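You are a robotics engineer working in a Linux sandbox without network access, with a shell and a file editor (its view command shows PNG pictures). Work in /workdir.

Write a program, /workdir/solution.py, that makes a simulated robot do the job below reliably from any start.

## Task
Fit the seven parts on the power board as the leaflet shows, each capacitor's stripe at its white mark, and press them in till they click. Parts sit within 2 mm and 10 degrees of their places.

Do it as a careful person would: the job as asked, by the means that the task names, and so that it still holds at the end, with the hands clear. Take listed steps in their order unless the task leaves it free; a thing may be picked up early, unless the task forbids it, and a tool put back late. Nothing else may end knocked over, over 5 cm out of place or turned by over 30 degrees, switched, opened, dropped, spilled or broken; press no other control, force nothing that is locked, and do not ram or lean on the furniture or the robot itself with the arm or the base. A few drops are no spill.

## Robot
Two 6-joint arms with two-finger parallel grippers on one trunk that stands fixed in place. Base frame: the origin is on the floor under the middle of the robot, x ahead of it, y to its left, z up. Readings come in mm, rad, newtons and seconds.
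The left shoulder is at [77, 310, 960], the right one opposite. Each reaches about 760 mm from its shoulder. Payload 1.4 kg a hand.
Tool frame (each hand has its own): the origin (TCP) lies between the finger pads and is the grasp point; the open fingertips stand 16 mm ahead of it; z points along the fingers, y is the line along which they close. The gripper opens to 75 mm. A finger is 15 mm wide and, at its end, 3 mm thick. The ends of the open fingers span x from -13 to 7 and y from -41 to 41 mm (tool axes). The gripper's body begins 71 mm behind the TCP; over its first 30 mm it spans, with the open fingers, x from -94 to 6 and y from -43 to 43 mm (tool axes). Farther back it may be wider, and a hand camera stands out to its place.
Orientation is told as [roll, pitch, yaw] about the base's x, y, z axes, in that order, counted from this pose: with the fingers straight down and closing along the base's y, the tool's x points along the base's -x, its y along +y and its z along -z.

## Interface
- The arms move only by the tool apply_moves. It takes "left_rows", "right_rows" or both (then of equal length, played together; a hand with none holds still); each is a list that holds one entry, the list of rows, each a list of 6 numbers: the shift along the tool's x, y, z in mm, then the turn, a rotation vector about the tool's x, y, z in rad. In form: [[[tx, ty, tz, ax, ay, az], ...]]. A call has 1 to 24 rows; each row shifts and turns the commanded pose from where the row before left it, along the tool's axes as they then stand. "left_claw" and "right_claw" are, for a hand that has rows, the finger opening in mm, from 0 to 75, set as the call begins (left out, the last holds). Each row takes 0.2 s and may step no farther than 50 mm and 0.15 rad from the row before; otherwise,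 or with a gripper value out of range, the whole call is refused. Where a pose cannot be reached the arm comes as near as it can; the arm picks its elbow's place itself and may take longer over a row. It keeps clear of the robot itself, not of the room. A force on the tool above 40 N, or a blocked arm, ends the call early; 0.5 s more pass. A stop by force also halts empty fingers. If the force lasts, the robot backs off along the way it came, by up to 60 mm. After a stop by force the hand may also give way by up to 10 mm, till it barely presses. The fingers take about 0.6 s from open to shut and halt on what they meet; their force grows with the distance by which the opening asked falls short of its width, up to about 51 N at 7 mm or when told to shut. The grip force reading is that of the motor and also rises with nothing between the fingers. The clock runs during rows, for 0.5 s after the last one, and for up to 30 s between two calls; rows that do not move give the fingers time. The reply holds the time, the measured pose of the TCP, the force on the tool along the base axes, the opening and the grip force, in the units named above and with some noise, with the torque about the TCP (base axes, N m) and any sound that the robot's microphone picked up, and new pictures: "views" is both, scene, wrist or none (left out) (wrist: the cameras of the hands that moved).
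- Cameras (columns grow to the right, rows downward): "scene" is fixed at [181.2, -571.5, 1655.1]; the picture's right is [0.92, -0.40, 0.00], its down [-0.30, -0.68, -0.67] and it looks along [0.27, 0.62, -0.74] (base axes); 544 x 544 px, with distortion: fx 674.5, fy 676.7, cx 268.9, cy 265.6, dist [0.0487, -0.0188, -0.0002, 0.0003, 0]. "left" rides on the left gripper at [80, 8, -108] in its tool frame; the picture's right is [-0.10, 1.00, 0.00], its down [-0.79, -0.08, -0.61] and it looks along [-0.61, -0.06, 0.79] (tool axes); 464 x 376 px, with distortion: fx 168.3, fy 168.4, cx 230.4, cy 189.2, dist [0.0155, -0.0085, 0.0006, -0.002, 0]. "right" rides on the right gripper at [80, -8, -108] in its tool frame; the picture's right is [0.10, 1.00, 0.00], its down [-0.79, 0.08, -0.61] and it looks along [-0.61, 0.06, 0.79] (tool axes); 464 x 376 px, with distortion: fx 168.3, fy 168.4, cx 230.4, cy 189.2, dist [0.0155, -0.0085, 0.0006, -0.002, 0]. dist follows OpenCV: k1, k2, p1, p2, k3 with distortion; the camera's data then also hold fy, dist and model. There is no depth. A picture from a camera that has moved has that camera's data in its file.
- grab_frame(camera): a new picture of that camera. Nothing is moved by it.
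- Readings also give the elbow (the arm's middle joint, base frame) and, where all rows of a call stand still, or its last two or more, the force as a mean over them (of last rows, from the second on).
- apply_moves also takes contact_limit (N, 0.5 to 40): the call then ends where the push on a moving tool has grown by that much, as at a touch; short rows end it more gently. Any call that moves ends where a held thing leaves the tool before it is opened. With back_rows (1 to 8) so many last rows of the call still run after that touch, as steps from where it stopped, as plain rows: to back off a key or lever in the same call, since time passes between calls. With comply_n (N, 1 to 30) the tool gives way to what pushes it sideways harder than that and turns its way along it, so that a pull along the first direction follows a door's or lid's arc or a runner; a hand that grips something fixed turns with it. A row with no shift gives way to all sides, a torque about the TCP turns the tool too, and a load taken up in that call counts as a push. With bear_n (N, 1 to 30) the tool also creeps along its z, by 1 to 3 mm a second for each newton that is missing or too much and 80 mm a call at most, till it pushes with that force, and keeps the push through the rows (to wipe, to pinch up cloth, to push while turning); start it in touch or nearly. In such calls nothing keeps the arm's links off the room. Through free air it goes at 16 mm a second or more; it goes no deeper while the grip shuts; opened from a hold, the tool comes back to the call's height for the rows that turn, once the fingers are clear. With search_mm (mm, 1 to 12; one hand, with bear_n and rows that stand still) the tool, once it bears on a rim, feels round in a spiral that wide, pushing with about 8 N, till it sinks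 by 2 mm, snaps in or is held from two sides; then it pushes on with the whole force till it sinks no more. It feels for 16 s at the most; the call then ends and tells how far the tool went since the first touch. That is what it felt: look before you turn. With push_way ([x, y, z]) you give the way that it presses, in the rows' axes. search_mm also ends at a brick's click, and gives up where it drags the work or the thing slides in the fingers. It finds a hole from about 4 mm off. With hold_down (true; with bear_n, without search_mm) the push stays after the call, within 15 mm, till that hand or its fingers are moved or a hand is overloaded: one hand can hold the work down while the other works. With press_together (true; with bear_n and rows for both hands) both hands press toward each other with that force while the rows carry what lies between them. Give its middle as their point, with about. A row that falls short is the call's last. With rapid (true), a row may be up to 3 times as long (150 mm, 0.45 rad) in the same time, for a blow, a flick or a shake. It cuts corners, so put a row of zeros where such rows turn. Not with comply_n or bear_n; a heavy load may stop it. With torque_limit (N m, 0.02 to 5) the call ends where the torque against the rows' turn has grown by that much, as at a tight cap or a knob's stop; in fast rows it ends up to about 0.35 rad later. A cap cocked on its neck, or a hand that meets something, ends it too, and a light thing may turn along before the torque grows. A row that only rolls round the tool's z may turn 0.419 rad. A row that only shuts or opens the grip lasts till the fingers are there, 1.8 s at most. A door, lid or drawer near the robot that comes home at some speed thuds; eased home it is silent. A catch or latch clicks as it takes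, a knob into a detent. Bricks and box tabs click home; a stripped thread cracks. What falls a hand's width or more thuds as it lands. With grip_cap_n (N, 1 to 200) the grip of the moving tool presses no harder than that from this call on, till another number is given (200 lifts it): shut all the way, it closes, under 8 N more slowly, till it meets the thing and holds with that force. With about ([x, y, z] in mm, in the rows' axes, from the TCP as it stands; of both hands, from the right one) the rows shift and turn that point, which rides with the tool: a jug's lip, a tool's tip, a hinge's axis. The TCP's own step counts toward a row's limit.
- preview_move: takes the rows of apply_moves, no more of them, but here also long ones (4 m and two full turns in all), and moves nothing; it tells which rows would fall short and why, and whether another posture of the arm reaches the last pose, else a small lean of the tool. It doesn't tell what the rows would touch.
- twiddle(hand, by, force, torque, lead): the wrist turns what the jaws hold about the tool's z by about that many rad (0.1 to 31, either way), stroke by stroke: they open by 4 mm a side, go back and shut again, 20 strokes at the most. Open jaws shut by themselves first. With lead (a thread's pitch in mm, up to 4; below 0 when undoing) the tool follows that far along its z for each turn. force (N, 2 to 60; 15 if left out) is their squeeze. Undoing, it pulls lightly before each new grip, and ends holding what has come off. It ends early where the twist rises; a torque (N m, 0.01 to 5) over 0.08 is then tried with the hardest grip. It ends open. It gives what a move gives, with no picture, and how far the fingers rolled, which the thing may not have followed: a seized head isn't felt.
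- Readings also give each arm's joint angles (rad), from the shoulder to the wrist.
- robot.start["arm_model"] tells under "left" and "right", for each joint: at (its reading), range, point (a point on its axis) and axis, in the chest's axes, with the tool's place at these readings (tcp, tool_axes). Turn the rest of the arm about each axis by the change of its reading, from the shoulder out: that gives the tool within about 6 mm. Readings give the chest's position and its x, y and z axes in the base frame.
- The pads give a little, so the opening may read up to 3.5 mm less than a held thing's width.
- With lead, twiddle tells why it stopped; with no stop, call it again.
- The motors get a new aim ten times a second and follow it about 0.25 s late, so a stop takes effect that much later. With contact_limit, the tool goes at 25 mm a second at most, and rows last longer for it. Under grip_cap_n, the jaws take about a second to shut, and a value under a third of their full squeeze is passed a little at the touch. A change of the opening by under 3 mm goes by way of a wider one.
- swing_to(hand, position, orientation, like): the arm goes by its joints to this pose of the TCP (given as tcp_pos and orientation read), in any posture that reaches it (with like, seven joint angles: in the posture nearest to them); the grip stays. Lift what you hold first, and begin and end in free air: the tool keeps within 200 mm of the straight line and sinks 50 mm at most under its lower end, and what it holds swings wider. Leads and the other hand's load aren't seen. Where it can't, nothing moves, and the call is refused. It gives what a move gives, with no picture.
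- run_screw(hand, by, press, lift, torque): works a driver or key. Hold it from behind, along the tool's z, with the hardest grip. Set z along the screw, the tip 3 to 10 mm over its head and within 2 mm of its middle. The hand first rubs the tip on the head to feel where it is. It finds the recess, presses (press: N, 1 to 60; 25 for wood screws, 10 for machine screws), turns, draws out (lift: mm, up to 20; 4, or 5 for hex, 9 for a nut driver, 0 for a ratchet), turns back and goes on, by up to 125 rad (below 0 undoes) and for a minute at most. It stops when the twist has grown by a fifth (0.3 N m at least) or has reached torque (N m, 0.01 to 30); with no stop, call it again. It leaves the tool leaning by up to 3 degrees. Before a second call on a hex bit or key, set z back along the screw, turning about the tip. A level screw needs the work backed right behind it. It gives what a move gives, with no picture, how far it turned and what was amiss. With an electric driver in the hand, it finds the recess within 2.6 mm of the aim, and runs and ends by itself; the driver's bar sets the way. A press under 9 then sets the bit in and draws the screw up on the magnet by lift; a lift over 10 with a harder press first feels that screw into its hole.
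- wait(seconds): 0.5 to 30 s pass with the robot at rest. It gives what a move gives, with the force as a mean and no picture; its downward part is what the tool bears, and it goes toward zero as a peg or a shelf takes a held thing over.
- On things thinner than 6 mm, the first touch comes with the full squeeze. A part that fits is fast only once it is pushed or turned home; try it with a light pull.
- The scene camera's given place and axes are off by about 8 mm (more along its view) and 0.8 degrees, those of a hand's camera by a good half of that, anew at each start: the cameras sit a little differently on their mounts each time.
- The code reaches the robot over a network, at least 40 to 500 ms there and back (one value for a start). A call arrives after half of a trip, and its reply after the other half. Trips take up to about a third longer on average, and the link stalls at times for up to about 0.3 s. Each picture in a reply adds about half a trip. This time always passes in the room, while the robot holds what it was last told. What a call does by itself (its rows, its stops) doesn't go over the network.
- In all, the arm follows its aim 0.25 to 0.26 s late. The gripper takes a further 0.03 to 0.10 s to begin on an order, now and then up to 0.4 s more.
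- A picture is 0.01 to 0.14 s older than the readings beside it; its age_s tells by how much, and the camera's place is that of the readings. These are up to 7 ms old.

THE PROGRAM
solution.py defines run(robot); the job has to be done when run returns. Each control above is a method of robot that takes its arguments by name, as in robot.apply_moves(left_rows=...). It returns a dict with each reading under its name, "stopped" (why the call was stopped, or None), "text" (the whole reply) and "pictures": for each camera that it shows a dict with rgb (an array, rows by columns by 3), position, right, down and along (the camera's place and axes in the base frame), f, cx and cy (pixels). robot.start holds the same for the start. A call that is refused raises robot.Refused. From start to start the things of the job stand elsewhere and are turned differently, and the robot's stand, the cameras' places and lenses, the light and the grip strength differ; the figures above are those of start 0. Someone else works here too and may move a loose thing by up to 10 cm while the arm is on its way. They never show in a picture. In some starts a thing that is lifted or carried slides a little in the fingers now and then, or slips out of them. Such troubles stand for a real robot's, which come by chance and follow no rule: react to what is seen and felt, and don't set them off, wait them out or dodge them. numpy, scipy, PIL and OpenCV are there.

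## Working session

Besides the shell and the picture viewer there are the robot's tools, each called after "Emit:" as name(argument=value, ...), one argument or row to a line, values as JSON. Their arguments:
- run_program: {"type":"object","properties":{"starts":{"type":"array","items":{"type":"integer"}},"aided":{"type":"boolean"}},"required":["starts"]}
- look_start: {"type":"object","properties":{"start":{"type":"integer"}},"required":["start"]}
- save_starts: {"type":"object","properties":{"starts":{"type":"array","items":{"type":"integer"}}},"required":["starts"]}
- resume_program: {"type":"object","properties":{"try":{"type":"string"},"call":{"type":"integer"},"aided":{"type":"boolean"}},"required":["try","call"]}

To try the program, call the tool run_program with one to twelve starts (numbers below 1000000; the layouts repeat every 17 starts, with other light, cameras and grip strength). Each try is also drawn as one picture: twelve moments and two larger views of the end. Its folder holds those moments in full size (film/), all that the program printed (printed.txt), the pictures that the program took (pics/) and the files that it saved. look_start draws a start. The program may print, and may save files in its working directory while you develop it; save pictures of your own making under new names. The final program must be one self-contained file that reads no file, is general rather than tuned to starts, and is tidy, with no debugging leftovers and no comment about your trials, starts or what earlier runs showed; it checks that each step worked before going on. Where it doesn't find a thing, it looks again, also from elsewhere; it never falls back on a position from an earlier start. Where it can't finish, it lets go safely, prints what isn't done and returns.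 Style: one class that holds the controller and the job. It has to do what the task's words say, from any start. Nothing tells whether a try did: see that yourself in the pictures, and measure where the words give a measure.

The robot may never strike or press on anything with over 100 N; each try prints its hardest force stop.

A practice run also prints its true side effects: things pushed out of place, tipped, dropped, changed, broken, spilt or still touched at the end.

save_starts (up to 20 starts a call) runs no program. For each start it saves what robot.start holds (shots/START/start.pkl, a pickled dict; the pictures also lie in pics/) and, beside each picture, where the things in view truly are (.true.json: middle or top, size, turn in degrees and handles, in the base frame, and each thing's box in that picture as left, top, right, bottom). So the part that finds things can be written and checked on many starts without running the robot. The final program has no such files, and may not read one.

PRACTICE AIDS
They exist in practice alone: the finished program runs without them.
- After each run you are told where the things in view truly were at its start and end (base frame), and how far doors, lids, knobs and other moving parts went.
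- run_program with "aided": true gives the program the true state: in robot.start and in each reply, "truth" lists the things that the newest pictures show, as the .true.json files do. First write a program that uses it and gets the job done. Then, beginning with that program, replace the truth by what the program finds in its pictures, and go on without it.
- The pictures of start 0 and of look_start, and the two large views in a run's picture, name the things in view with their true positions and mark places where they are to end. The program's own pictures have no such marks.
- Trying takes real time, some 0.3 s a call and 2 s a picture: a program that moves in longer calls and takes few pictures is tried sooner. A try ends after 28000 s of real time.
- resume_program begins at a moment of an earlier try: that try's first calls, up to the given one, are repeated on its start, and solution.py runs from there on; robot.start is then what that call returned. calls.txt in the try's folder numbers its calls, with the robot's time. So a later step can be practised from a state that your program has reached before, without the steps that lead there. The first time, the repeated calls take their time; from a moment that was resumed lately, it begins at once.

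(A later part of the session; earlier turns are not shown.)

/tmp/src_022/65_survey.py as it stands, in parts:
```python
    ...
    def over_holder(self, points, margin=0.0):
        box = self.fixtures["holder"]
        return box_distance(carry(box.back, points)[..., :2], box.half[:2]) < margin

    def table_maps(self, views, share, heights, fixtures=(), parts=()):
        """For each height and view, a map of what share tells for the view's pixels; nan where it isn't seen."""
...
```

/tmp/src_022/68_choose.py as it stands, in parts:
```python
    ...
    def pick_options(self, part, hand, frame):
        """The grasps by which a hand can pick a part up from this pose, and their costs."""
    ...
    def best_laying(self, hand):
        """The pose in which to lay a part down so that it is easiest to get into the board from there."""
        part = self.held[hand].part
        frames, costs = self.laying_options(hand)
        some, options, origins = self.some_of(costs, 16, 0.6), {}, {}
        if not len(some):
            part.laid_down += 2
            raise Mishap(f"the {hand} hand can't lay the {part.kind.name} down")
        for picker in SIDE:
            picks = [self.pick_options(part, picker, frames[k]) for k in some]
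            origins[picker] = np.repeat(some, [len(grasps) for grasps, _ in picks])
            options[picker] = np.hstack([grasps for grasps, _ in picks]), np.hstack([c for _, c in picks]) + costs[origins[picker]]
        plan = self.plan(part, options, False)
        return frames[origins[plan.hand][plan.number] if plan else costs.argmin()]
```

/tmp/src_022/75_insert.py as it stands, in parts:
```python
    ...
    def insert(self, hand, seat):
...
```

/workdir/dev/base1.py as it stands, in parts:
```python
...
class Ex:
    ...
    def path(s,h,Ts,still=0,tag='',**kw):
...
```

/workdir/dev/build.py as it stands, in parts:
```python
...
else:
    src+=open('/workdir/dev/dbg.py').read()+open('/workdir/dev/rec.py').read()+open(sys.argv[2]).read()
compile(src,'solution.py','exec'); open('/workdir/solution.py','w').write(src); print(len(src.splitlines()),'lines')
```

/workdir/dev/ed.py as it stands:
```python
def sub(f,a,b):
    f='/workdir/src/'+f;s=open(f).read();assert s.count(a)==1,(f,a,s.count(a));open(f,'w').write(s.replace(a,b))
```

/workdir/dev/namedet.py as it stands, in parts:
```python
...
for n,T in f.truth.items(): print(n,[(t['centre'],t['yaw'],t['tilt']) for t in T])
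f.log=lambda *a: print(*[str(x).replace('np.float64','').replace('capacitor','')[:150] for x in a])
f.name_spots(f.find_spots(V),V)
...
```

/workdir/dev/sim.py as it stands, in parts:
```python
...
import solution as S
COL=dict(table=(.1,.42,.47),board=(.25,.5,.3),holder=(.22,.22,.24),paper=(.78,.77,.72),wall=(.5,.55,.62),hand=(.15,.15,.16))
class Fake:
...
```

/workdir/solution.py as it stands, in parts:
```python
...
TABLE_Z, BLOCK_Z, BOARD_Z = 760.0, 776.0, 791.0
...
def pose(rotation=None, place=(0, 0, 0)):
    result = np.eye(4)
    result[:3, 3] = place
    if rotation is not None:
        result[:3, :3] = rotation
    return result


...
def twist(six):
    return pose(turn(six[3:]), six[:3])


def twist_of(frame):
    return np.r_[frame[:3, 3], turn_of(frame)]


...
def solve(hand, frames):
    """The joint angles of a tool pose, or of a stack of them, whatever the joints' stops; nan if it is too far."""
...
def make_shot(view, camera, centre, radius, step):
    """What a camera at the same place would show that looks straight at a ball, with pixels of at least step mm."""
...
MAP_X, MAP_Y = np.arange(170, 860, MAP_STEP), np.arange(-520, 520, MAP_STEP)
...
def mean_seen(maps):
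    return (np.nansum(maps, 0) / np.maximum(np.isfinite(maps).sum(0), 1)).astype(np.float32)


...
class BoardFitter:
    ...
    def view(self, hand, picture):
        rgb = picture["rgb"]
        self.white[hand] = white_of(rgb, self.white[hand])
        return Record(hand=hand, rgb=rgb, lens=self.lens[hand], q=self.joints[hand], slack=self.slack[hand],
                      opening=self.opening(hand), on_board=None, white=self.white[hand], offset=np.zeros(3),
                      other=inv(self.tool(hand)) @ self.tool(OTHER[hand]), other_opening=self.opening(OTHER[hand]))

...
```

```bash
cd /workdir; cat src/10_cam.py; sed -n 1,58p src/30_parts.py; sed -n 60,120p src/00_head.py
```

```text
# ---------------------------------------------------------------- cameras

def blur(image, sigma):
    return cv2.GaussianBlur(image, (0, 0), sigma)


def make_lens(picture):
    """A camera's inner data, with the ray of every pixel."""
    matrix = np.array([[picture["f"], 0, picture["cx"]], [0, picture["fy"], picture["cy"]], [0, 0, 1.0]])
    dist = np.array(picture["dist"], float)
    rows, columns = picture["rgb"].shape[:2]
    grid = np.dstack(np.meshgrid(np.arange(columns), np.arange(rows))).reshape(-1, 1, 2).astype(float)
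    rays = cv2.undistortPointsIter(grid, matrix, dist, None, None, (3, 20, 1e-6))
    straight = cv2.initUndistortRectifyMap(matrix, dist, None, matrix, (columns, rows), cv2.CV_32FC1)
    return Record(matrix=matrix, dist=dist, f=picture["f"], size=(columns, rows), straight=straight,
                  rays=rays.reshape(rows, columns, 2).astype(np.float32))


def balanced(view):
    return view.rgb / view.white.astype(np.float32)


def camera_pose(picture):
    axes = np.c_[picture["right"], picture["down"], picture["along"]]
    return pose(Rotation.from_matrix(axes).as_matrix(), picture["position"])


def project(lens, camera, points):
    """Pixels of points; those behind the camera or far to its side get a place outside the picture."""
    local = (np.reshape(points, (-1, 3)) - camera[:3, 3]) @ camera[:3, :3]
    depth = np.maximum(local[:, 2], 1e-3)
    x, y = local[:, 0] / depth, local[:, 1] / depth
    k1, k2, p1, p2, k3 = lens.dist
    r = np.minimum(x * x + y * y, 3.6)
    gain = 1 + r * (k1 + r * (k2 + r * k3))
    pixels = np.c_[x * gain + 2 * p1 * x * y + p2 * (r + 2 * x * x), y * gain + p1 * (r + 2 * y * y) + 2 * p2 * x * y]
    pixels = pixels * lens.matrix[(0, 1), (0, 1)] + lens.matrix[:2, 2]
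    pixels[r >= 3.6] = -999
    return pixels


def in_picture(lens, pixels, border=2):
    return ((pixels >= border) & (pixels <= np.array(lens.size) - 1 - border)).all(-1)


def fine_rays(lens, box, factor):
    """Rays through a grid that is factor times finer than the pixels of box (left, top, right, bottom)."""
    left, top, right, bottom = box
    return cv2.resize(lens.rays[top:bottom, left:right], None, fx=factor, fy=factor, interpolation=cv2.INTER_LINEAR)


def on_plane(rays, camera, height=0.0):
    """Where rays meet a level plane: x, y and depth."""
    r = camera[:3, :3].astype(np.float32)
    way = [rays[..., 0] * r[i, 0] + rays[..., 1] * r[i, 1] + r[i, 2] for i in range(3)]
    depth = np.float32(height - camera[2, 3]) / np.minimum(way[2], -1e-3)
    return depth * way[0] + np.float32(camera[0, 3]), depth * way[1] + np.float32(camera[1, 3]), depth


def from_above(lens, camera, image, xs, ys, height):
    """The picture as a map of a level plane."""
    cells = np.c_[(xs[1] - xs[0], 0, 0), (0, ys[1] - ys[0], 0), (xs[0], ys[0], height) - camera[:3, 3]]
    warp = lens.matrix @ camera[:3, :3].T @ cells
    result = cv2.warpPerspective(cv2.remap(image, *lens.straight, cv2.INTER_LINEAR), warp, (len(xs), len(ys)),
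                                 flags=cv2.INTER_LINEAR | cv2.WARP_INVERSE_MAP)
    result[warp[2, 0] * np.arange(len(xs)) + warp[2, 1] * np.arange(len(ys))[:, None] + warp[2, 2] < 1] = 0
    return result


def aimed_camera(target, distance, elevation, bearing, high, wide, spin):
    """A hand camera's place and its tool's axes, for a look at target. The angles are in degrees:
    high and wide tell where in the picture the target appears, spin rolls the hand about the line of sight."""
    aim = rot_z(bearing * DEG) @ rot_y((elevation - 90) * DEG) @ DOWN
    return pose(aim @ rot_z(spin * DEG) @ rot_y((37.6 - high) * DEG) @ rot_x(wide * DEG), target - distance * aim[:, 2])


# ---------------------------------------------------------------- the board's print

PRINT_SCALE = 8
OUTLINES = [(0, 20, 31.7, 27.7), (-43, -26, 23.7, 15.7), (3, -26.3, 25.7, 16.3), (52.4, -28, 24, 14.8)]
RINGS = [(-44, 20, 11.85, 14.1), (44, 29, 7.35, 9.7), (44, 2, 7.35, 9.7)]
HOLES = [(-44, 25), (-44, 15), (-4, 30), (4, 30), (-9, 10), (9, 10), (44, 31.5), (44, 26.5), (44, 4.5), (44, -0.5),
         (-50.5, -26), (-35.5, -26), (-6, -27.5), (12, -27.5), (3, -32), (45, -28), (55, -28), (50, -32.5)]
CHIPS = [(-23, -8), (-18, -8), (27, -8), (27, 16), (27, 36)]


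def draw_print():
    """The board's white print and pads, over 140 x 100 mm about its middle."""
    image = np.zeros((200 * PRINT_SCALE, 280 * PRINT_SCALE), np.uint8)

    def fill(points, shade):
        pixels = (np.array(points) + (70, 50)) * 2 * PRINT_SCALE - 0.5
        cv2.fillPoly(image, [np.round(pixels * 16).astype(np.int32)], shade, 8, 4)

    def arc(u, v, radius, half=math.pi):
        return [(u + radius * math.sin(a), v - radius * math.cos(a)) for a in np.linspace(-half, half, 60)]

    def box(u, v, width, height):
        return [(u + a * width / 2, v + b * height / 2) for a, b in ((-1, -1), (1, -1), (1, 1), (-1, 1))]

    for u, v, width, height in OUTLINES:
        fill(box(u, v, width + 0.6, height + 0.6), 255)
        fill(box(u, v, width - 0.6, height - 0.6), 0)
    for u, v, radius, reach in RINGS:
        fill(arc(u, v, radius + 0.3), 255)
        fill(arc(u, v, radius - 0.3), 0)
        fill([(u, v)] + arc(u, v, reach, 55 * DEG), 255)
    for u, v in HOLES:
        fill(arc(u, v, 2.0), 170)
        fill(arc(u, v, 1.1), 0)
    for u, v in CHIPS:
        fill(box(u, v, 1.6, 3.2), 170)
    fill(arc(0, 3.5, 1.8), 190)
    return blur(cv2.resize(image, None, fx=0.5, fy=0.5, interpolation=cv2.INTER_AREA).astype(np.float32) / 255, 1.0)


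PRINT = draw_print()


def search_print(lens, camera, red, reach, yaws, heights):
    """Coarse match of the print near where camera (its pose in the board's frame) expects it."""
    def detail(image):
        return blur(image, 1.2) - blur(image, 4)

    pattern = detail(cv2.resize(PRINT, (140, 100), interpolation=cv2.INTER_AREA))[10:-10, 6:-6]
    xs, ys = np.arange(-64 - reach, 64 + reach) + 0.5, np.arange(-40 - reach, 40 + reach) + 0.5
    best = (-1.0, camera)
    for height, yaw in itertools.product(heights, yaws):
        trial = pose(rot_z(yaw), (0, 0, height)) @ camera
        seen = np.clip(detail(from_above(lens, trial, red, xs, ys, 0.0)), -0.03, 0.08)
        scores = cv2.matchTemplate(seen, pattern, cv2.TM_CCOEFF_NORMED)
        row, column = np.unravel_index(scores.argmax(), scores.shape)
        if scores.max() > best[0]:
            best = (scores.max(), shift(reach - column, reach - row) @ trial)
    return best[1]


def align_print(lens, guess, trust, red, hidden, sigmas):
    """Refines a guess at the camera's pose in the board's frame. Gives it, its covariance and the match; None if unseen."""
    camera = guess
    for sigma in np.repeat(sigmas, 2):
        u, v, depth = on_plane(lens.rays, camera)
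        inside = (abs(u) < 64) & (abs(v) < 39) & ~hidden
        if inside.sum() < 500:
            return None
        left, top, width, height = cv2.boundingRect(inside.astype(np.uint8))
        crop = np.s_[top:top + height, left:left + width]
        mask = cv2.erode(inside[crop].astype(np.float32), np.ones((3, 3)), borderValue=0)
        near, wide, used = blur(mask, sigma) + 1e-6, blur(mask, 2 * sigma + 2) + 1e-6, mask > 0
        if used.sum() < 300:
            return None

        def band(image):
            return (blur(image * mask, sigma) / near - blur(image * mask, 2 * sigma + 2) / wide)[used]

        u, v, _ = on_plane(fine_rays(lens, (left, top, left + width, top + height), 3), camera)
        drawn = cv2.remap(PRINT, (u + 70) * PRINT_SCALE - 0.5, (v + 50) * PRINT_SCALE - 0.5, cv2.INTER_LINEAR)
        drawn = blur(cv2.resize(drawn, (width, height), interpolation=cv2.INTER_AREA), 0.8)
        x, y, z = lens.rays[crop][..., 0], lens.rays[crop][..., 1], depth[crop]
        gy, gx = (g * np.float32(lens.f) for g in np.gradient(drawn))
        slopes = np.stack([band(s) for s in (gx / z, gy / z, -(gx * x + gy * y) / z, -gx * x * y - gy * (1 + y * y),
                                             gx * (1 + x * x) + gy * x * y, gy * x - gx * y)], 1).astype(float)
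        expected, seen = band(drawn), band(red[crop])
        gain = expected @ seen / (expected @ expected + 1e-9)
        if gain < 0.02:
            return None
        miss = seen / gain - expected
        weight = 1 / (1 + (miss / 0.12) ** 2)
        weight /= 40 * np.mean(weight * miss ** 2)
        normal = slopes.T @ (slopes * weight[:, None]) + 1e-5 * np.eye(6)
        camera = camera @ twist(np.linalg.solve(normal + trust, slopes.T @ (miss * weight) + trust @ twist_of(inv(camera) @ guess)))
    match = expected @ seen / math.sqrt((expected @ expected) * (seen @ seen))
    return camera, inv(normal), match


# ---------------------------------------------------------------- the parts

# Each material's usual colour, and how much its brightness and its hue vary from face to face.
MATERIALS = dict(black=((0.16, 0.16, 0.18), 0.10, 0.02), blue=((0.16, 0.25, 0.55), 0.12, 0.08),
                 white=((0.75, 0.75, 0.75), 0.18, 0.03), metal=((0.46, 0.46, 0.49), 0.24, 0.06),
                 yellow=((0.68, 0.56, 0.10), 0.16, 0.12), red=((0.6, 0.15, 0.1), 0.12, 0.08),
                 copper=((0.42, 0.22, 0.08), 0.13, 0.07), green=((0.18, 0.36, 0.17), 0.12, 0.07),
                 pink=((0.68, 0.48, 0.55), 0.2, 0.08))
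OPPONENT = np.array([[1 / 3, 1 / 3, 1 / 3], [0.5, 0, -0.5], [-0.25, 0.5, -0.25]], np.float32)
PIN_LENGTH = 5.0
FACES, STRIPE = 16, 14


def slab(material, x, y, z):
    low, high = np.array([x, y, z], float).T
    return Record(material=material, axis=None, middle=(low + high) / 2, half=(high - low) / 2)


def rod(material, axis, middle, radius, length, stripe=0.0):
    half = np.full(3, float(radius))
    half[axis] = length / 2
    return Record(material=material, axis=axis, middle=np.array(middle, float), half=half, stripe=stripe)


def pinch(axis, faces, *patches, force=200):
    """Two faces across an axis, and the ranges along the other two axes where fingers find a hold on them."""
    spots = np.array([spot for patch in patches
                      for spot in itertools.product(*(np.arange(low + 0.5, high) for low, high in patch))])
    return Record(way=np.eye(3)[axis], width=faces[1] - faces[0], force=force,
                  spots=np.insert(spots, axis, np.mean(faces), 1))


def resting_ways(points, middle):
    """The directions in a part that can point up while it lies on a level face."""
    faces = ConvexHull(points - middle).equations
    feet = -faces[:, :3] * faces[:, 3:]
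    steady = (feet @ faces[:, :3].T + faces[:, 3]).max(1) < 0.15
    ways = [UP]
    for face in sorted(faces[steady], key=lambda face: -face[3]):
        if all(angle_between(-face[:3], way) > 25 * DEG for way in ways):
            ways.append(-face[:3])
    return np.array(ways)


def flips(centre, *turns):
    """Turns of a part about a point in it, each given as degrees about its x, y and z."""
    return [pose(None, centre) @ pose(rot_x(x * DEG) @ rot_y(y * DEG) @ rot_z(z * DEG)) @ inv(pose(None, centre))
            for x, y, z in turns]


def make_kind(name, solids, pins, bodies, pinches, twins, half_turn=False):
    """A part in its own frame: the origin is the middle of its seat and the axes are the board's.

    solids are what is seen of it, bodies the simpler shapes that bound it, pinches where it can be gripped,
    twins the turns after which it looks much the same."""
    solids = solids + [rod("metal", 2, (x, y, -2.2), 0.55, 4.4) for x, y in pins]
    tips = np.array([(x, y, -PIN_LENGTH) for x, y in pins])
    points = [tips]
def shift(x=0.0, y=0.0, z=0.0):
    return pose(None, (x, y, z))


def twist(six):
    return pose(turn(six[3:]), six[:3])


def twist_of(frame):
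    return np.r_[frame[:3, 3], turn_of(frame)]


def carry(frame, points):
    """Points, given in a frame or in each of a stack of frames, in the outer frame."""
    if frame.ndim > 2:
        return points @ frame[:, :3, :3].swapaxes(1, 2) + frame[:, None, :3, 3]
    return np.asarray(points) @ frame[:3, :3].T + frame[:3, 3]


def unit(vector):
    return np.asarray(vector) / (norm(vector) + 1e-12)


def turn_between(a, b):
    """The shortest turn that takes direction a to direction b."""
    axis = np.cross(a, b)
    if norm(axis) < 1e-9:
        axis = 1e-12 * np.cross(a, (0.6, 0.8, 0.1))
    return turn(axis / norm(axis) * math.atan2(norm(axis), np.dot(a, b)))


def angle_between(a, b):
    return math.atan2(norm(np.cross(a, b)), np.dot(a, b))


def skew(v):
    return np.array([[0, -v[2], v[1]], [v[2], 0, -v[0]], [-v[1], v[0], 0]])


def line(start, end, step=40.0, angle=0.13):
    """Poses along the straight way from start to end."""
    way, spin = end[:3, 3] - start[:3, 3], turn_of(start[:3, :3].T @ end[:3, :3])
    count = max(1, math.ceil(max(norm(way) / step, norm(spin) / angle)))
    return [pose(start[:3, :3] @ turn(spin * k / count), start[:3, 3] + way * k / count)
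            for k in range(1, count + 1)]


# ---------------------------------------------------------------- the arms

SIDE = {"left": 1, "right": -1}
OTHER = {"left": "right", "right": "left"}
DOWN = np.diag([-1.0, 1.0, -1.0])
ROOT = {hand: np.array([60.0, 300.0 * side, 960.0]) for hand, side in SIDE.items()}
WRIST_TO_TCP = np.array([44.0, 0.0, 166.3])
UPPER_ARM, FOREARM, FOREARM_BEND = 264.0, math.hypot(245, 60), math.atan2(60, 245)
LOWEST = np.array([-2.5, -1.51, 0.39, -1.51, -1.51, -2.035])
HIGHEST = np.array([2.5, 2.03, 3.03, 1.51, 1.51, 2.035])
DEAD_BAND = np.array([0.0043, 0.0135, 0.009, 0.008, 0.007, 0.007])
STIFFNESS = np.array([80, 80, 80, 10, 10, 10]) * 1e3
PLAY = 0.003
# Spread and usual value of an arm's unknowns: joint zeros, sag per N m, play, base pose, camera mount.
```

```bash
cd /workdir; python3 - <<'E'
import glob,re,numpy as np
n=0
for p in sorted(glob.glob('/workdir/runs/02[012]_*/out.txt')):
    L=open(p).read().split('\n')
    for i,l in enumerate(L):
        if ' closed ' in l:
            n+=1;a=[x for x in L[:i] if 'approach' in x][-1];v=np.array(re.search(r'\[([^]]*)\]',a)[1].split(),float)
            if np.linalg.norm(v[:3])>3.2: print(p[14:27],v[:3],a.split(']')[1],l[:40])
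print(n)
E
awk 'length>130 {print NR": "$0}' solution.py; grep -n -B3 -A3 "# ----------------------------------------------------------- *the job\|- the job" solution.py; python3 - <<'E'
import re
s=open('/workdir/solution.py').read()
print(len(re.findall(r'\n\n\n\n',s)),len(re.findall(r' +\n',s)),[s[m.start():m.end()+30] for m in re.finditer(r'\n\n\n    ',s)][:5],[s[m.start():m.end()+30] for m in re.finditer(r'[^\n]\n\n?(def|class) ',s) if '@' not in s[s.rfind('\n',0,m.start()):m.start()]][:5],[s[m.start():m.end()+70] for m in re.finditer(r'[^\n]\n *# ---',s)])
E
```

```text
020_start1768 [ 2.89 -0.03  4.32]  [-9. -9. -8. 14. -2.  1. 1032 closed right 23.40 24 47.20 [ 0.3 -
020_start1768 [ 4.02 -2.38 -0.62]  [ -1.  20. -44.  17.  -1.  -2. 1174 closed left 20.70 22 47.00 [-1.2  2
020_start1769 [2.87 1.53 1.74]  [ 2. -2. -7.  1. -0. -6. 212 closed left 20.90 21.40 48.90 [ 0.1 
020_start1770 [-1.9  -0.58  2.73]  [ -5.   3. -15.  15.   0.  15. 345 closed right 9.10 10 58.10 [ 1.1  0.
020_start1770 [ 3.48  0.93 -1.2 ]  [ -2.   7. -13.  -5.   4.  -1. 598 closed left 32.00 32.00 16.20 [-1.3 
020_start1776 [-3.06 -1.11 -0.85]  [ 1.  4. -1. 11.  1.  0. 568 closed left 28.60 30 54.50 [-1.7  0.
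020_start1782 [ 5.23 -4.82 -0.99]  [  1.   3.  -6. -24.   0.   7. 945 closed left 22.90 24 55.20 [-1.4  0.
021_start1796 [-2.15 -0.03 -2.45]  [ -2.  11. -13.  12.  -1.   2. 200 closed right 15.60 16.00 14.10 [-1. 
021_start1796 [-1.78  3.11 -0.36]  [ 4. -7. 19. -2. -3. -2. 664 closed right 20.70 22 52.00 [-2.2 -1
021_start1799 [-1.63 -2.55 -1.28]  [-2.  5. -6. 13. -2. -4. 1458 closed left 20.50 22 52.70 [0.5 0.4
022_start1804 [ 3.97 -6.1  -1.28]  [  1.   3.  -4. -26.  -2.  -2. 449 closed left 20.90 21.40 54.80 [ 1.2 
022_start1804 [-0.4   7.13 -3.15]  [  1.  20. -34.  23.   0.  -4. 724 closed left 0.10 24 5.70 [1.9 1.4 4.
022_start1805 [-3.37 -1.19  2.13]  [ 1. -4. -9.  4. -2.  2. 298 closed right 9.10 10 51.10 [-0.2 -0.
398
388:         camera = camera @ twist(np.linalg.solve(normal + trust, slopes.T @ (miss * weight) + trust @ twist_of(inv(camera) @ guess)))
1712:                 green = mean_seen(self.table_maps([view], board_share, [BOARD_Z])[0]) * (MAP_X < 660) * (abs(MAP_Y) < 260)[:, None]
1834:         shot, on_holder = make_shot(view, pose(None, view.offset) @ self.camera(view), centre, radius, step), self.over_holder(centre)
2243:             options[picker] = np.hstack([grasps for grasps, _ in picks]), np.hstack([c for _, c in picks]) + costs[origins[picker]]
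2587:                 suspects = sorted((part for part in self.parts if part.seated), key=lambda part: math.dist(part.place, last.place))
2590-            last, pops = suspects.pop(0), self.pops
2591-            self.attempt(self.press_home, last, force)
2592-
2593:    # ------------------------------------------------------------ the job
2594-
2595-    def prepare_job(self):
2596-        self.chance = np.random.default_rng(0)
0 0 [] ['y\n\ndef turn(vector):\n    return cv2.R', 's\n\ndef blur(image, sigma):\n    return'] [')\n    # ------------------------------------------------------------ choosing gra']
```

```bash
cd /workdir; cat > /tmp/e.py <<'E'
import sys;sys.path.insert(0,'/workdir/dev')
from ed import sub
sub('10_cam.py','''        camera = camera @ twist(np.linalg.solve(normal + trust, slopes.T @ (miss * weight) + trust @ twist_of(inv(camera) @ guess)))
''','''        pull = slopes.T @ (miss * weight) + trust @ twist_of(inv(camera) @ guess)
        camera = camera @ twist(np.linalg.solve(normal + trust, pull))
''')
sub('65_survey.py','''                green = mean_seen(self.table_maps([view], board_share, [BOARD_Z])[0]) * (MAP_X < 660) * (abs(MAP_Y) < 260)[:, None]
''','''                green = mean_seen(self.table_maps([view], board_share, [BOARD_Z])[0])
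                green *= (MAP_X < 660) & (abs(MAP_Y) < 260)[:, None]
''')
sub('65_survey.py','''        shot, on_holder = make_shot(view, pose(None, view.offset) @ self.camera(view), centre, radius, step), self.over_holder(centre)
''','''        shot = make_shot(view, pose(None, view.offset) @ self.camera(view), centre, radius, step)
        on_holder = self.over_holder(centre)
''')
sub('68_choose.py','''            picks = [self.pick_options(part, picker, frames[k]) for k in some]
            origins[picker] = np.repeat(some, [len(grasps) for grasps, _ in picks])
            options[picker] = np.hstack([grasps for grasps, _ in picks]), np.hstack([c for _, c in picks]) + costs[origins[picker]]
''','''            grasps, picking = zip(*(self.pick_options(part, picker, frames[k]) for k in some))
            origins[picker] = np.repeat(some, list(map(len, grasps)))
            options[picker] = np.hstack(grasps), np.hstack(picking) + costs[origins[picker]]
''')
sub('75_insert.py','''                suspects = sorted((part for part in self.parts if part.seated), key=lambda part: math.dist(part.place, last.place))
''','''                suspects = [part for part in self.parts if part.seated]
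                suspects.sort(key=lambda part: math.dist(part.place, last.place))
''')
open('/workdir/src/65_survey.py','a').write('\n')
E
python3 /tmp/e.py; python3 dev/build.py final; tail -22 dev/sim.py | cut -c1-220; (OMP_NUM_THREADS=1 POP=heat timeout 550 python3 dev/sim.py 10 > /tmp/s1.txt 2>&1 &  OMP_NUM_THREADS=1 SLIPS="smal:any" timeout 550 python3 dev/sim.py 9 > /tmp/s2.txt 2>&1; wait); cat /tmp/s1.txt /tmp/s2.txt | sed 's/np.float64//g' | cut -c1-500; grep -c "self.log\|DBG\|truth\|open(" solution.py
```

```text
2682 lines
                        if -22<d<22 or -15<db<22 or any(norm((o.pose[:3,3]-at)[:2])<o.kind.radius+p.kind.radius for o in s.parts if o is not p): continue
                        floor=BOARD_Z if d<0 else BLOCK_Z if db<0 else TABLE_Z
                        p.pose=pose(R,at-R@p.kind.middle*(1,1,0)+(floor-(p.kind.points@R[2]).min())*UP);break
                    s.note('SLIP',p.kind.name,np.rint(at).tolist(),floor)
    def think(s): d=min(time.process_time()-s.last,30);s.cpu+=d;s.clock+=d
    def apply_moves(s,views=None,**k):
        s.think();H=[h for h in SIDE if h+'_rows' in k];s.short=False;n={len(k[h+'_rows'][0]) for h in H};assert len(n)==1 and 1<=max(n)<=24,n
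        for h in H: assert 0<=k[h+'_claw']<=75;s.claw[h]=k[h+'_claw'];s.fingers(h)
        for i in range(max(n)):
            s.clock+=.2
            for h in H:
                w=k[h+'_rows'][0][i];assert norm(w[:3])<=50 and norm(w[3:])<=.15,w
                s.cmd[h]=s.cmd[h]@twist(np.array(w));s.step(h)
        s.trouble()
        return s.rep(H if views else (),'out of reach' if s.short else '')
    def swing_to(s,hand,**k): s.think();s.cmd[hand]=forward(hand,s.q[hand]);return s.rep()
    def grab_frame(s,camera): s.think();return s.rep([camera])
if __name__=='__main__':
  for st in map(int,sys.argv[1:]):
    os.makedirs(f'/tmp/f/start{st}',exist_ok=True);os.chdir(f'/tmp/f/start{st}');os.system('rm -f keep.pkl');f=Fake(st,[x.split(':') for x in os.environ.get('SLIPS','').split()]);S.run(f)
    open('notes.txt','w').write('\n'.join(map(str,f.notes)))
    print(st,f.n,'calls',f.pics,'pics clock',round(f.clock),'cpu',round(f.cpu),'snapped',sum(p.snapped for p in f.parts),[n for n in f.notes if n[1] not in('grip','snap')][:12],flush=True)
Traceback (most recent call last):
  File "/workdir/dev/sim.py", line 128, in <module>
    os.makedirs(f'/tmp/f/start{st}',exist_ok=True);os.chdir(f'/tmp/f/start{st}');os.system('rm -f keep.pkl');f=Fake(st,[x.split(':') for x in os.environ.get('SLIPS','').split()]);S.run(f)
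                                                                                                                                                                                   ~~~~~^^^
  File "/workdir/solution.py", line 2682, in run
    BoardFitter(robot).run()
    ~~~~~~~~~~~~~~~~~~~~~~^^
  File "/workdir/solution.py", line 2670, in run
    self.fit(part)
    ~~~~~~~~^^^^^^
  File "/workdir/solution.py", line 2649, in fit
    setbacks += not self.attempt(self.advance, part)
                    ~~~~~~~~~~~~^^^^^^^^^^^^^^^^^^^^
  File "/workdir/solution.py", line 2636, in attempt
    step(*arguments)
    ~~~~^^^^^^^^^^^^
  File "/workdir/solution.py", line 2621, in advance
    self.pick(part)
    ~~~~~~~~~^^^^^^
  File "/workdir/solution.py", line 2436, in pick
    self.take(part, hand, options[hand][0][plan.number], part.pose, functools.partial(self.confirm, part))
    ~~~~~~~~~^^^^^^^^^^^^^^^^^^^^^^^^^^^^^^^^^^^^^^^^^^^^^^^^^^^^^^^^^^^^^^^^^^^^^^^^^^^^^^^^^^^^^^^^^^^^^
  File "/workdir/solution.py", line 2417, in take
    if not self.close_on(hand, hold):
           ~~~~~~~~~~~~~^^^^^^^^^^^^
  File "/workdir/solution.py", line 2400, in close_on
    self.set_claw(hand, 0, 5, grip_cap_n=6)
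    ~~~~~~~~~~~~~^^^^^^^^^^^^^^^^^^^^^^^^^^
  File "/workdir/solution.py", line 1368, in set_claw
    self.drive({hand: []}, rest, {hand: width}, **options)
    ~~~~~~~~~~^^^^^^^^^^^^^^^^^^^^^^^^^^^^^^^^^^^^^^^^^^^^
  File "/workdir/solution.py", line 1283, in drive
    reply = self.robot.apply_moves(**order)
  File "/workdir/dev/sim.py", line 116, in apply_moves
    for h in H: assert 0<=k[h+'_claw']<=75;s.claw[h]=k[h+'_claw'];s.fingers(h)
                                                                  ~~~~~~~~~^^^
  File "/workdir/dev/sim.py", line 74, in fingers
    C=centred(p.kind,G0)@pose(rot_z(-a));s.note('grip',h,p.kind.name,np.round(deg6(apart(p.kind,C,G)),1).tolist(),round(float(g['area'])))
                                                                              ^^^^
NameError: name 'deg6' is not defined
Traceback (most recent call last):
  File "/workdir/dev/sim.py", line 128, in <module>
    os.makedirs(f'/tmp/f/start{st}',exist_ok=True);os.chdir(f'/tmp/f/start{st}');os.system('rm -f keep.pkl');f=Fake(st,[x.split(':') for x in os.environ.get('SLIPS','').split()]);S.run(f)
                                                                                                                                                                                   ~~~~~^^^
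  File "/workdir/solution.py", line 2682, in run
    BoardFitter(robot).run()
    ~~~~~~~~~~~~~~~~~~~~~~^^
  File "/workdir/solution.py", line 2670, in run
    self.fit(part)
    ~~~~~~~~^^^^^^
  File "/workdir/solution.py", line 2649, in fit
    setbacks += not self.attempt(self.advance, part)
                    ~~~~~~~~~~~~^^^^^^^^^^^^^^^^^^^^
  File "/workdir/solution.py", line 2636, in attempt
    step(*arguments)
    ~~~~^^^^^^^^^^^^
  File "/workdir/solution.py", line 2621, in advance
    self.pick(part)
    ~~~~~~~~~^^^^^^
  File "/workdir/solution.py", line 2436, in pick
    self.take(part, hand, options[hand][0][plan.number], part.pose, functools.partial(self.confirm, part))
    ~~~~~~~~~^^^^^^^^^^^^^^^^^^^^^^^^^^^^^^^^^^^^^^^^^^^^^^^^^^^^^^^^^^^^^^^^^^^^^^^^^^^^^^^^^^^^^^^^^^^^^
  File "/workdir/solution.py", line 2417, in take
    if not self.close_on(hand, hold):
           ~~~~~~~~~~~~~^^^^^^^^^^^^
  File "/workdir/solution.py", line 2400, in close_on
    self.set_claw(hand, 0, 5, grip_cap_n=6)
    ~~~~~~~~~~~~~^^^^^^^^^^^^^^^^^^^^^^^^^^
  File "/workdir/solution.py", line 1368, in set_claw
    self.drive({hand: []}, rest, {hand: width}, **options)
    ~~~~~~~~~~^^^^^^^^^^^^^^^^^^^^^^^^^^^^^^^^^^^^^^^^^^^^
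  File "/workdir/solution.py", line 1283, in drive
    reply = self.robot.apply_moves(**order)
  File "/workdir/dev/sim.py", line 116, in apply_moves
    for h in H: assert 0<=k[h+'_claw']<=75;s.claw[h]=k[h+'_claw'];s.fingers(h)
                                                                  ~~~~~~~~~^^^
  File "/workdir/dev/sim.py", line 74, in fingers
    C=centred(p.kind,G0)@pose(rot_z(-a));s.note('grip',h,p.kind.name,np.round(deg6(apart(p.kind,C,G)),1).tolist(),round(float(g['area'])))
                                                                              ^^^^
NameError: name 'deg6' is not defined
0
```

```bash
cd /workdir; sed -i 's/^COL=dict/def deg6(t): return np.asarray(t)*[1,1,1,1\/DEG,1\/DEG,1\/DEG]\nCOL=dict/' dev/sim.py; (OMP_NUM_THREADS=1 POP=heat timeout 550 python3 dev/sim.py 10 > /tmp/s1.txt 2>&1 &  OMP_NUM_THREADS=1 SLIPS="smal:any" timeout 550 python3 dev/sim.py 9 > /tmp/s2.txt 2>&1; wait); cat /tmp/s1.txt /tmp/s2.txt | sed 's/np.float64//g' | cut -c1-500 | tail -20; grep -n "while " solution.py
```

```text
All seven parts sit in the board.
Not pressed home: 1 of the parts in the board popped up and didn't click again.
10 305 calls 78 pics clock 826 cpu 48 snapped 7 [(480, 'HIT', 'left heat sink', (-1.7)), (495, 'HIT', 'left ring choke', (-1.3)), (495, 'HIT', 'left ring choke', (-2.2)), (495, 'HIT', 'left ring choke', (-2.2)), (506, 'HIT', 'left transformer', (-1.4)), (506, 'HIT', 'left transformer', (-2.5)), (506, 'HIT', 'left holder', (-0.8)), (507, 'HIT', 'left transformer', (-3.5)), (507, 'HIT', 'left holder', (-4.8)), (522, 'HIT', 'right barrel jack', (-1.5)), (522, 'HIT', 'right holder', (-5.5)), (522, '
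Setback: the small capacitor slipped out of the right hand.
Setback: the heat sink doesn't go into its holes.
All seven parts sit in the board.
9 297 calls 103 pics clock 854 cpu 58 snapped 7 [(251, 'DROP', 'barrel jack', 1, [409.0, -17.0, 767.0]), (448, 'SLIP', 'small capacitor', [398.0, -194.0, 0.0], 776.0), (675, 'HIT', 'left table', (-23.8)), (675, 'HIT', 'left holder', (-8.4)), (691, 'HIT', 'left table', (-23.7)), (691, 'HIT', 'left holder', (-8.3)), (708, 'HIT', 'left ring choke', (-5.0)), (708, 'HIT', 'left table', (-26.0)), (708, 'HIT', 'left holder', (-11.3)), (725, 'HIT', 'left ring choke', (-3.0)), (725, 'HIT', 'left table', 
208:    while True:
507:    """The directions in a part that can point up while it lies on a level face."""
1178:    while len(cells) < count and taken.max() > 0:
1747:            while options and len(tried) < 14:
1880:        while options and len(chosen) < count:
```

```bash
cd /workdir; rm -rf /tmp/src_023; cp -r src /tmp/src_023; cp solution.py /tmp/solution_023.py; md5sum solution.py
```

```text
6dbe340d7d5aa080a5f34542c0b81c94  solution.py
```

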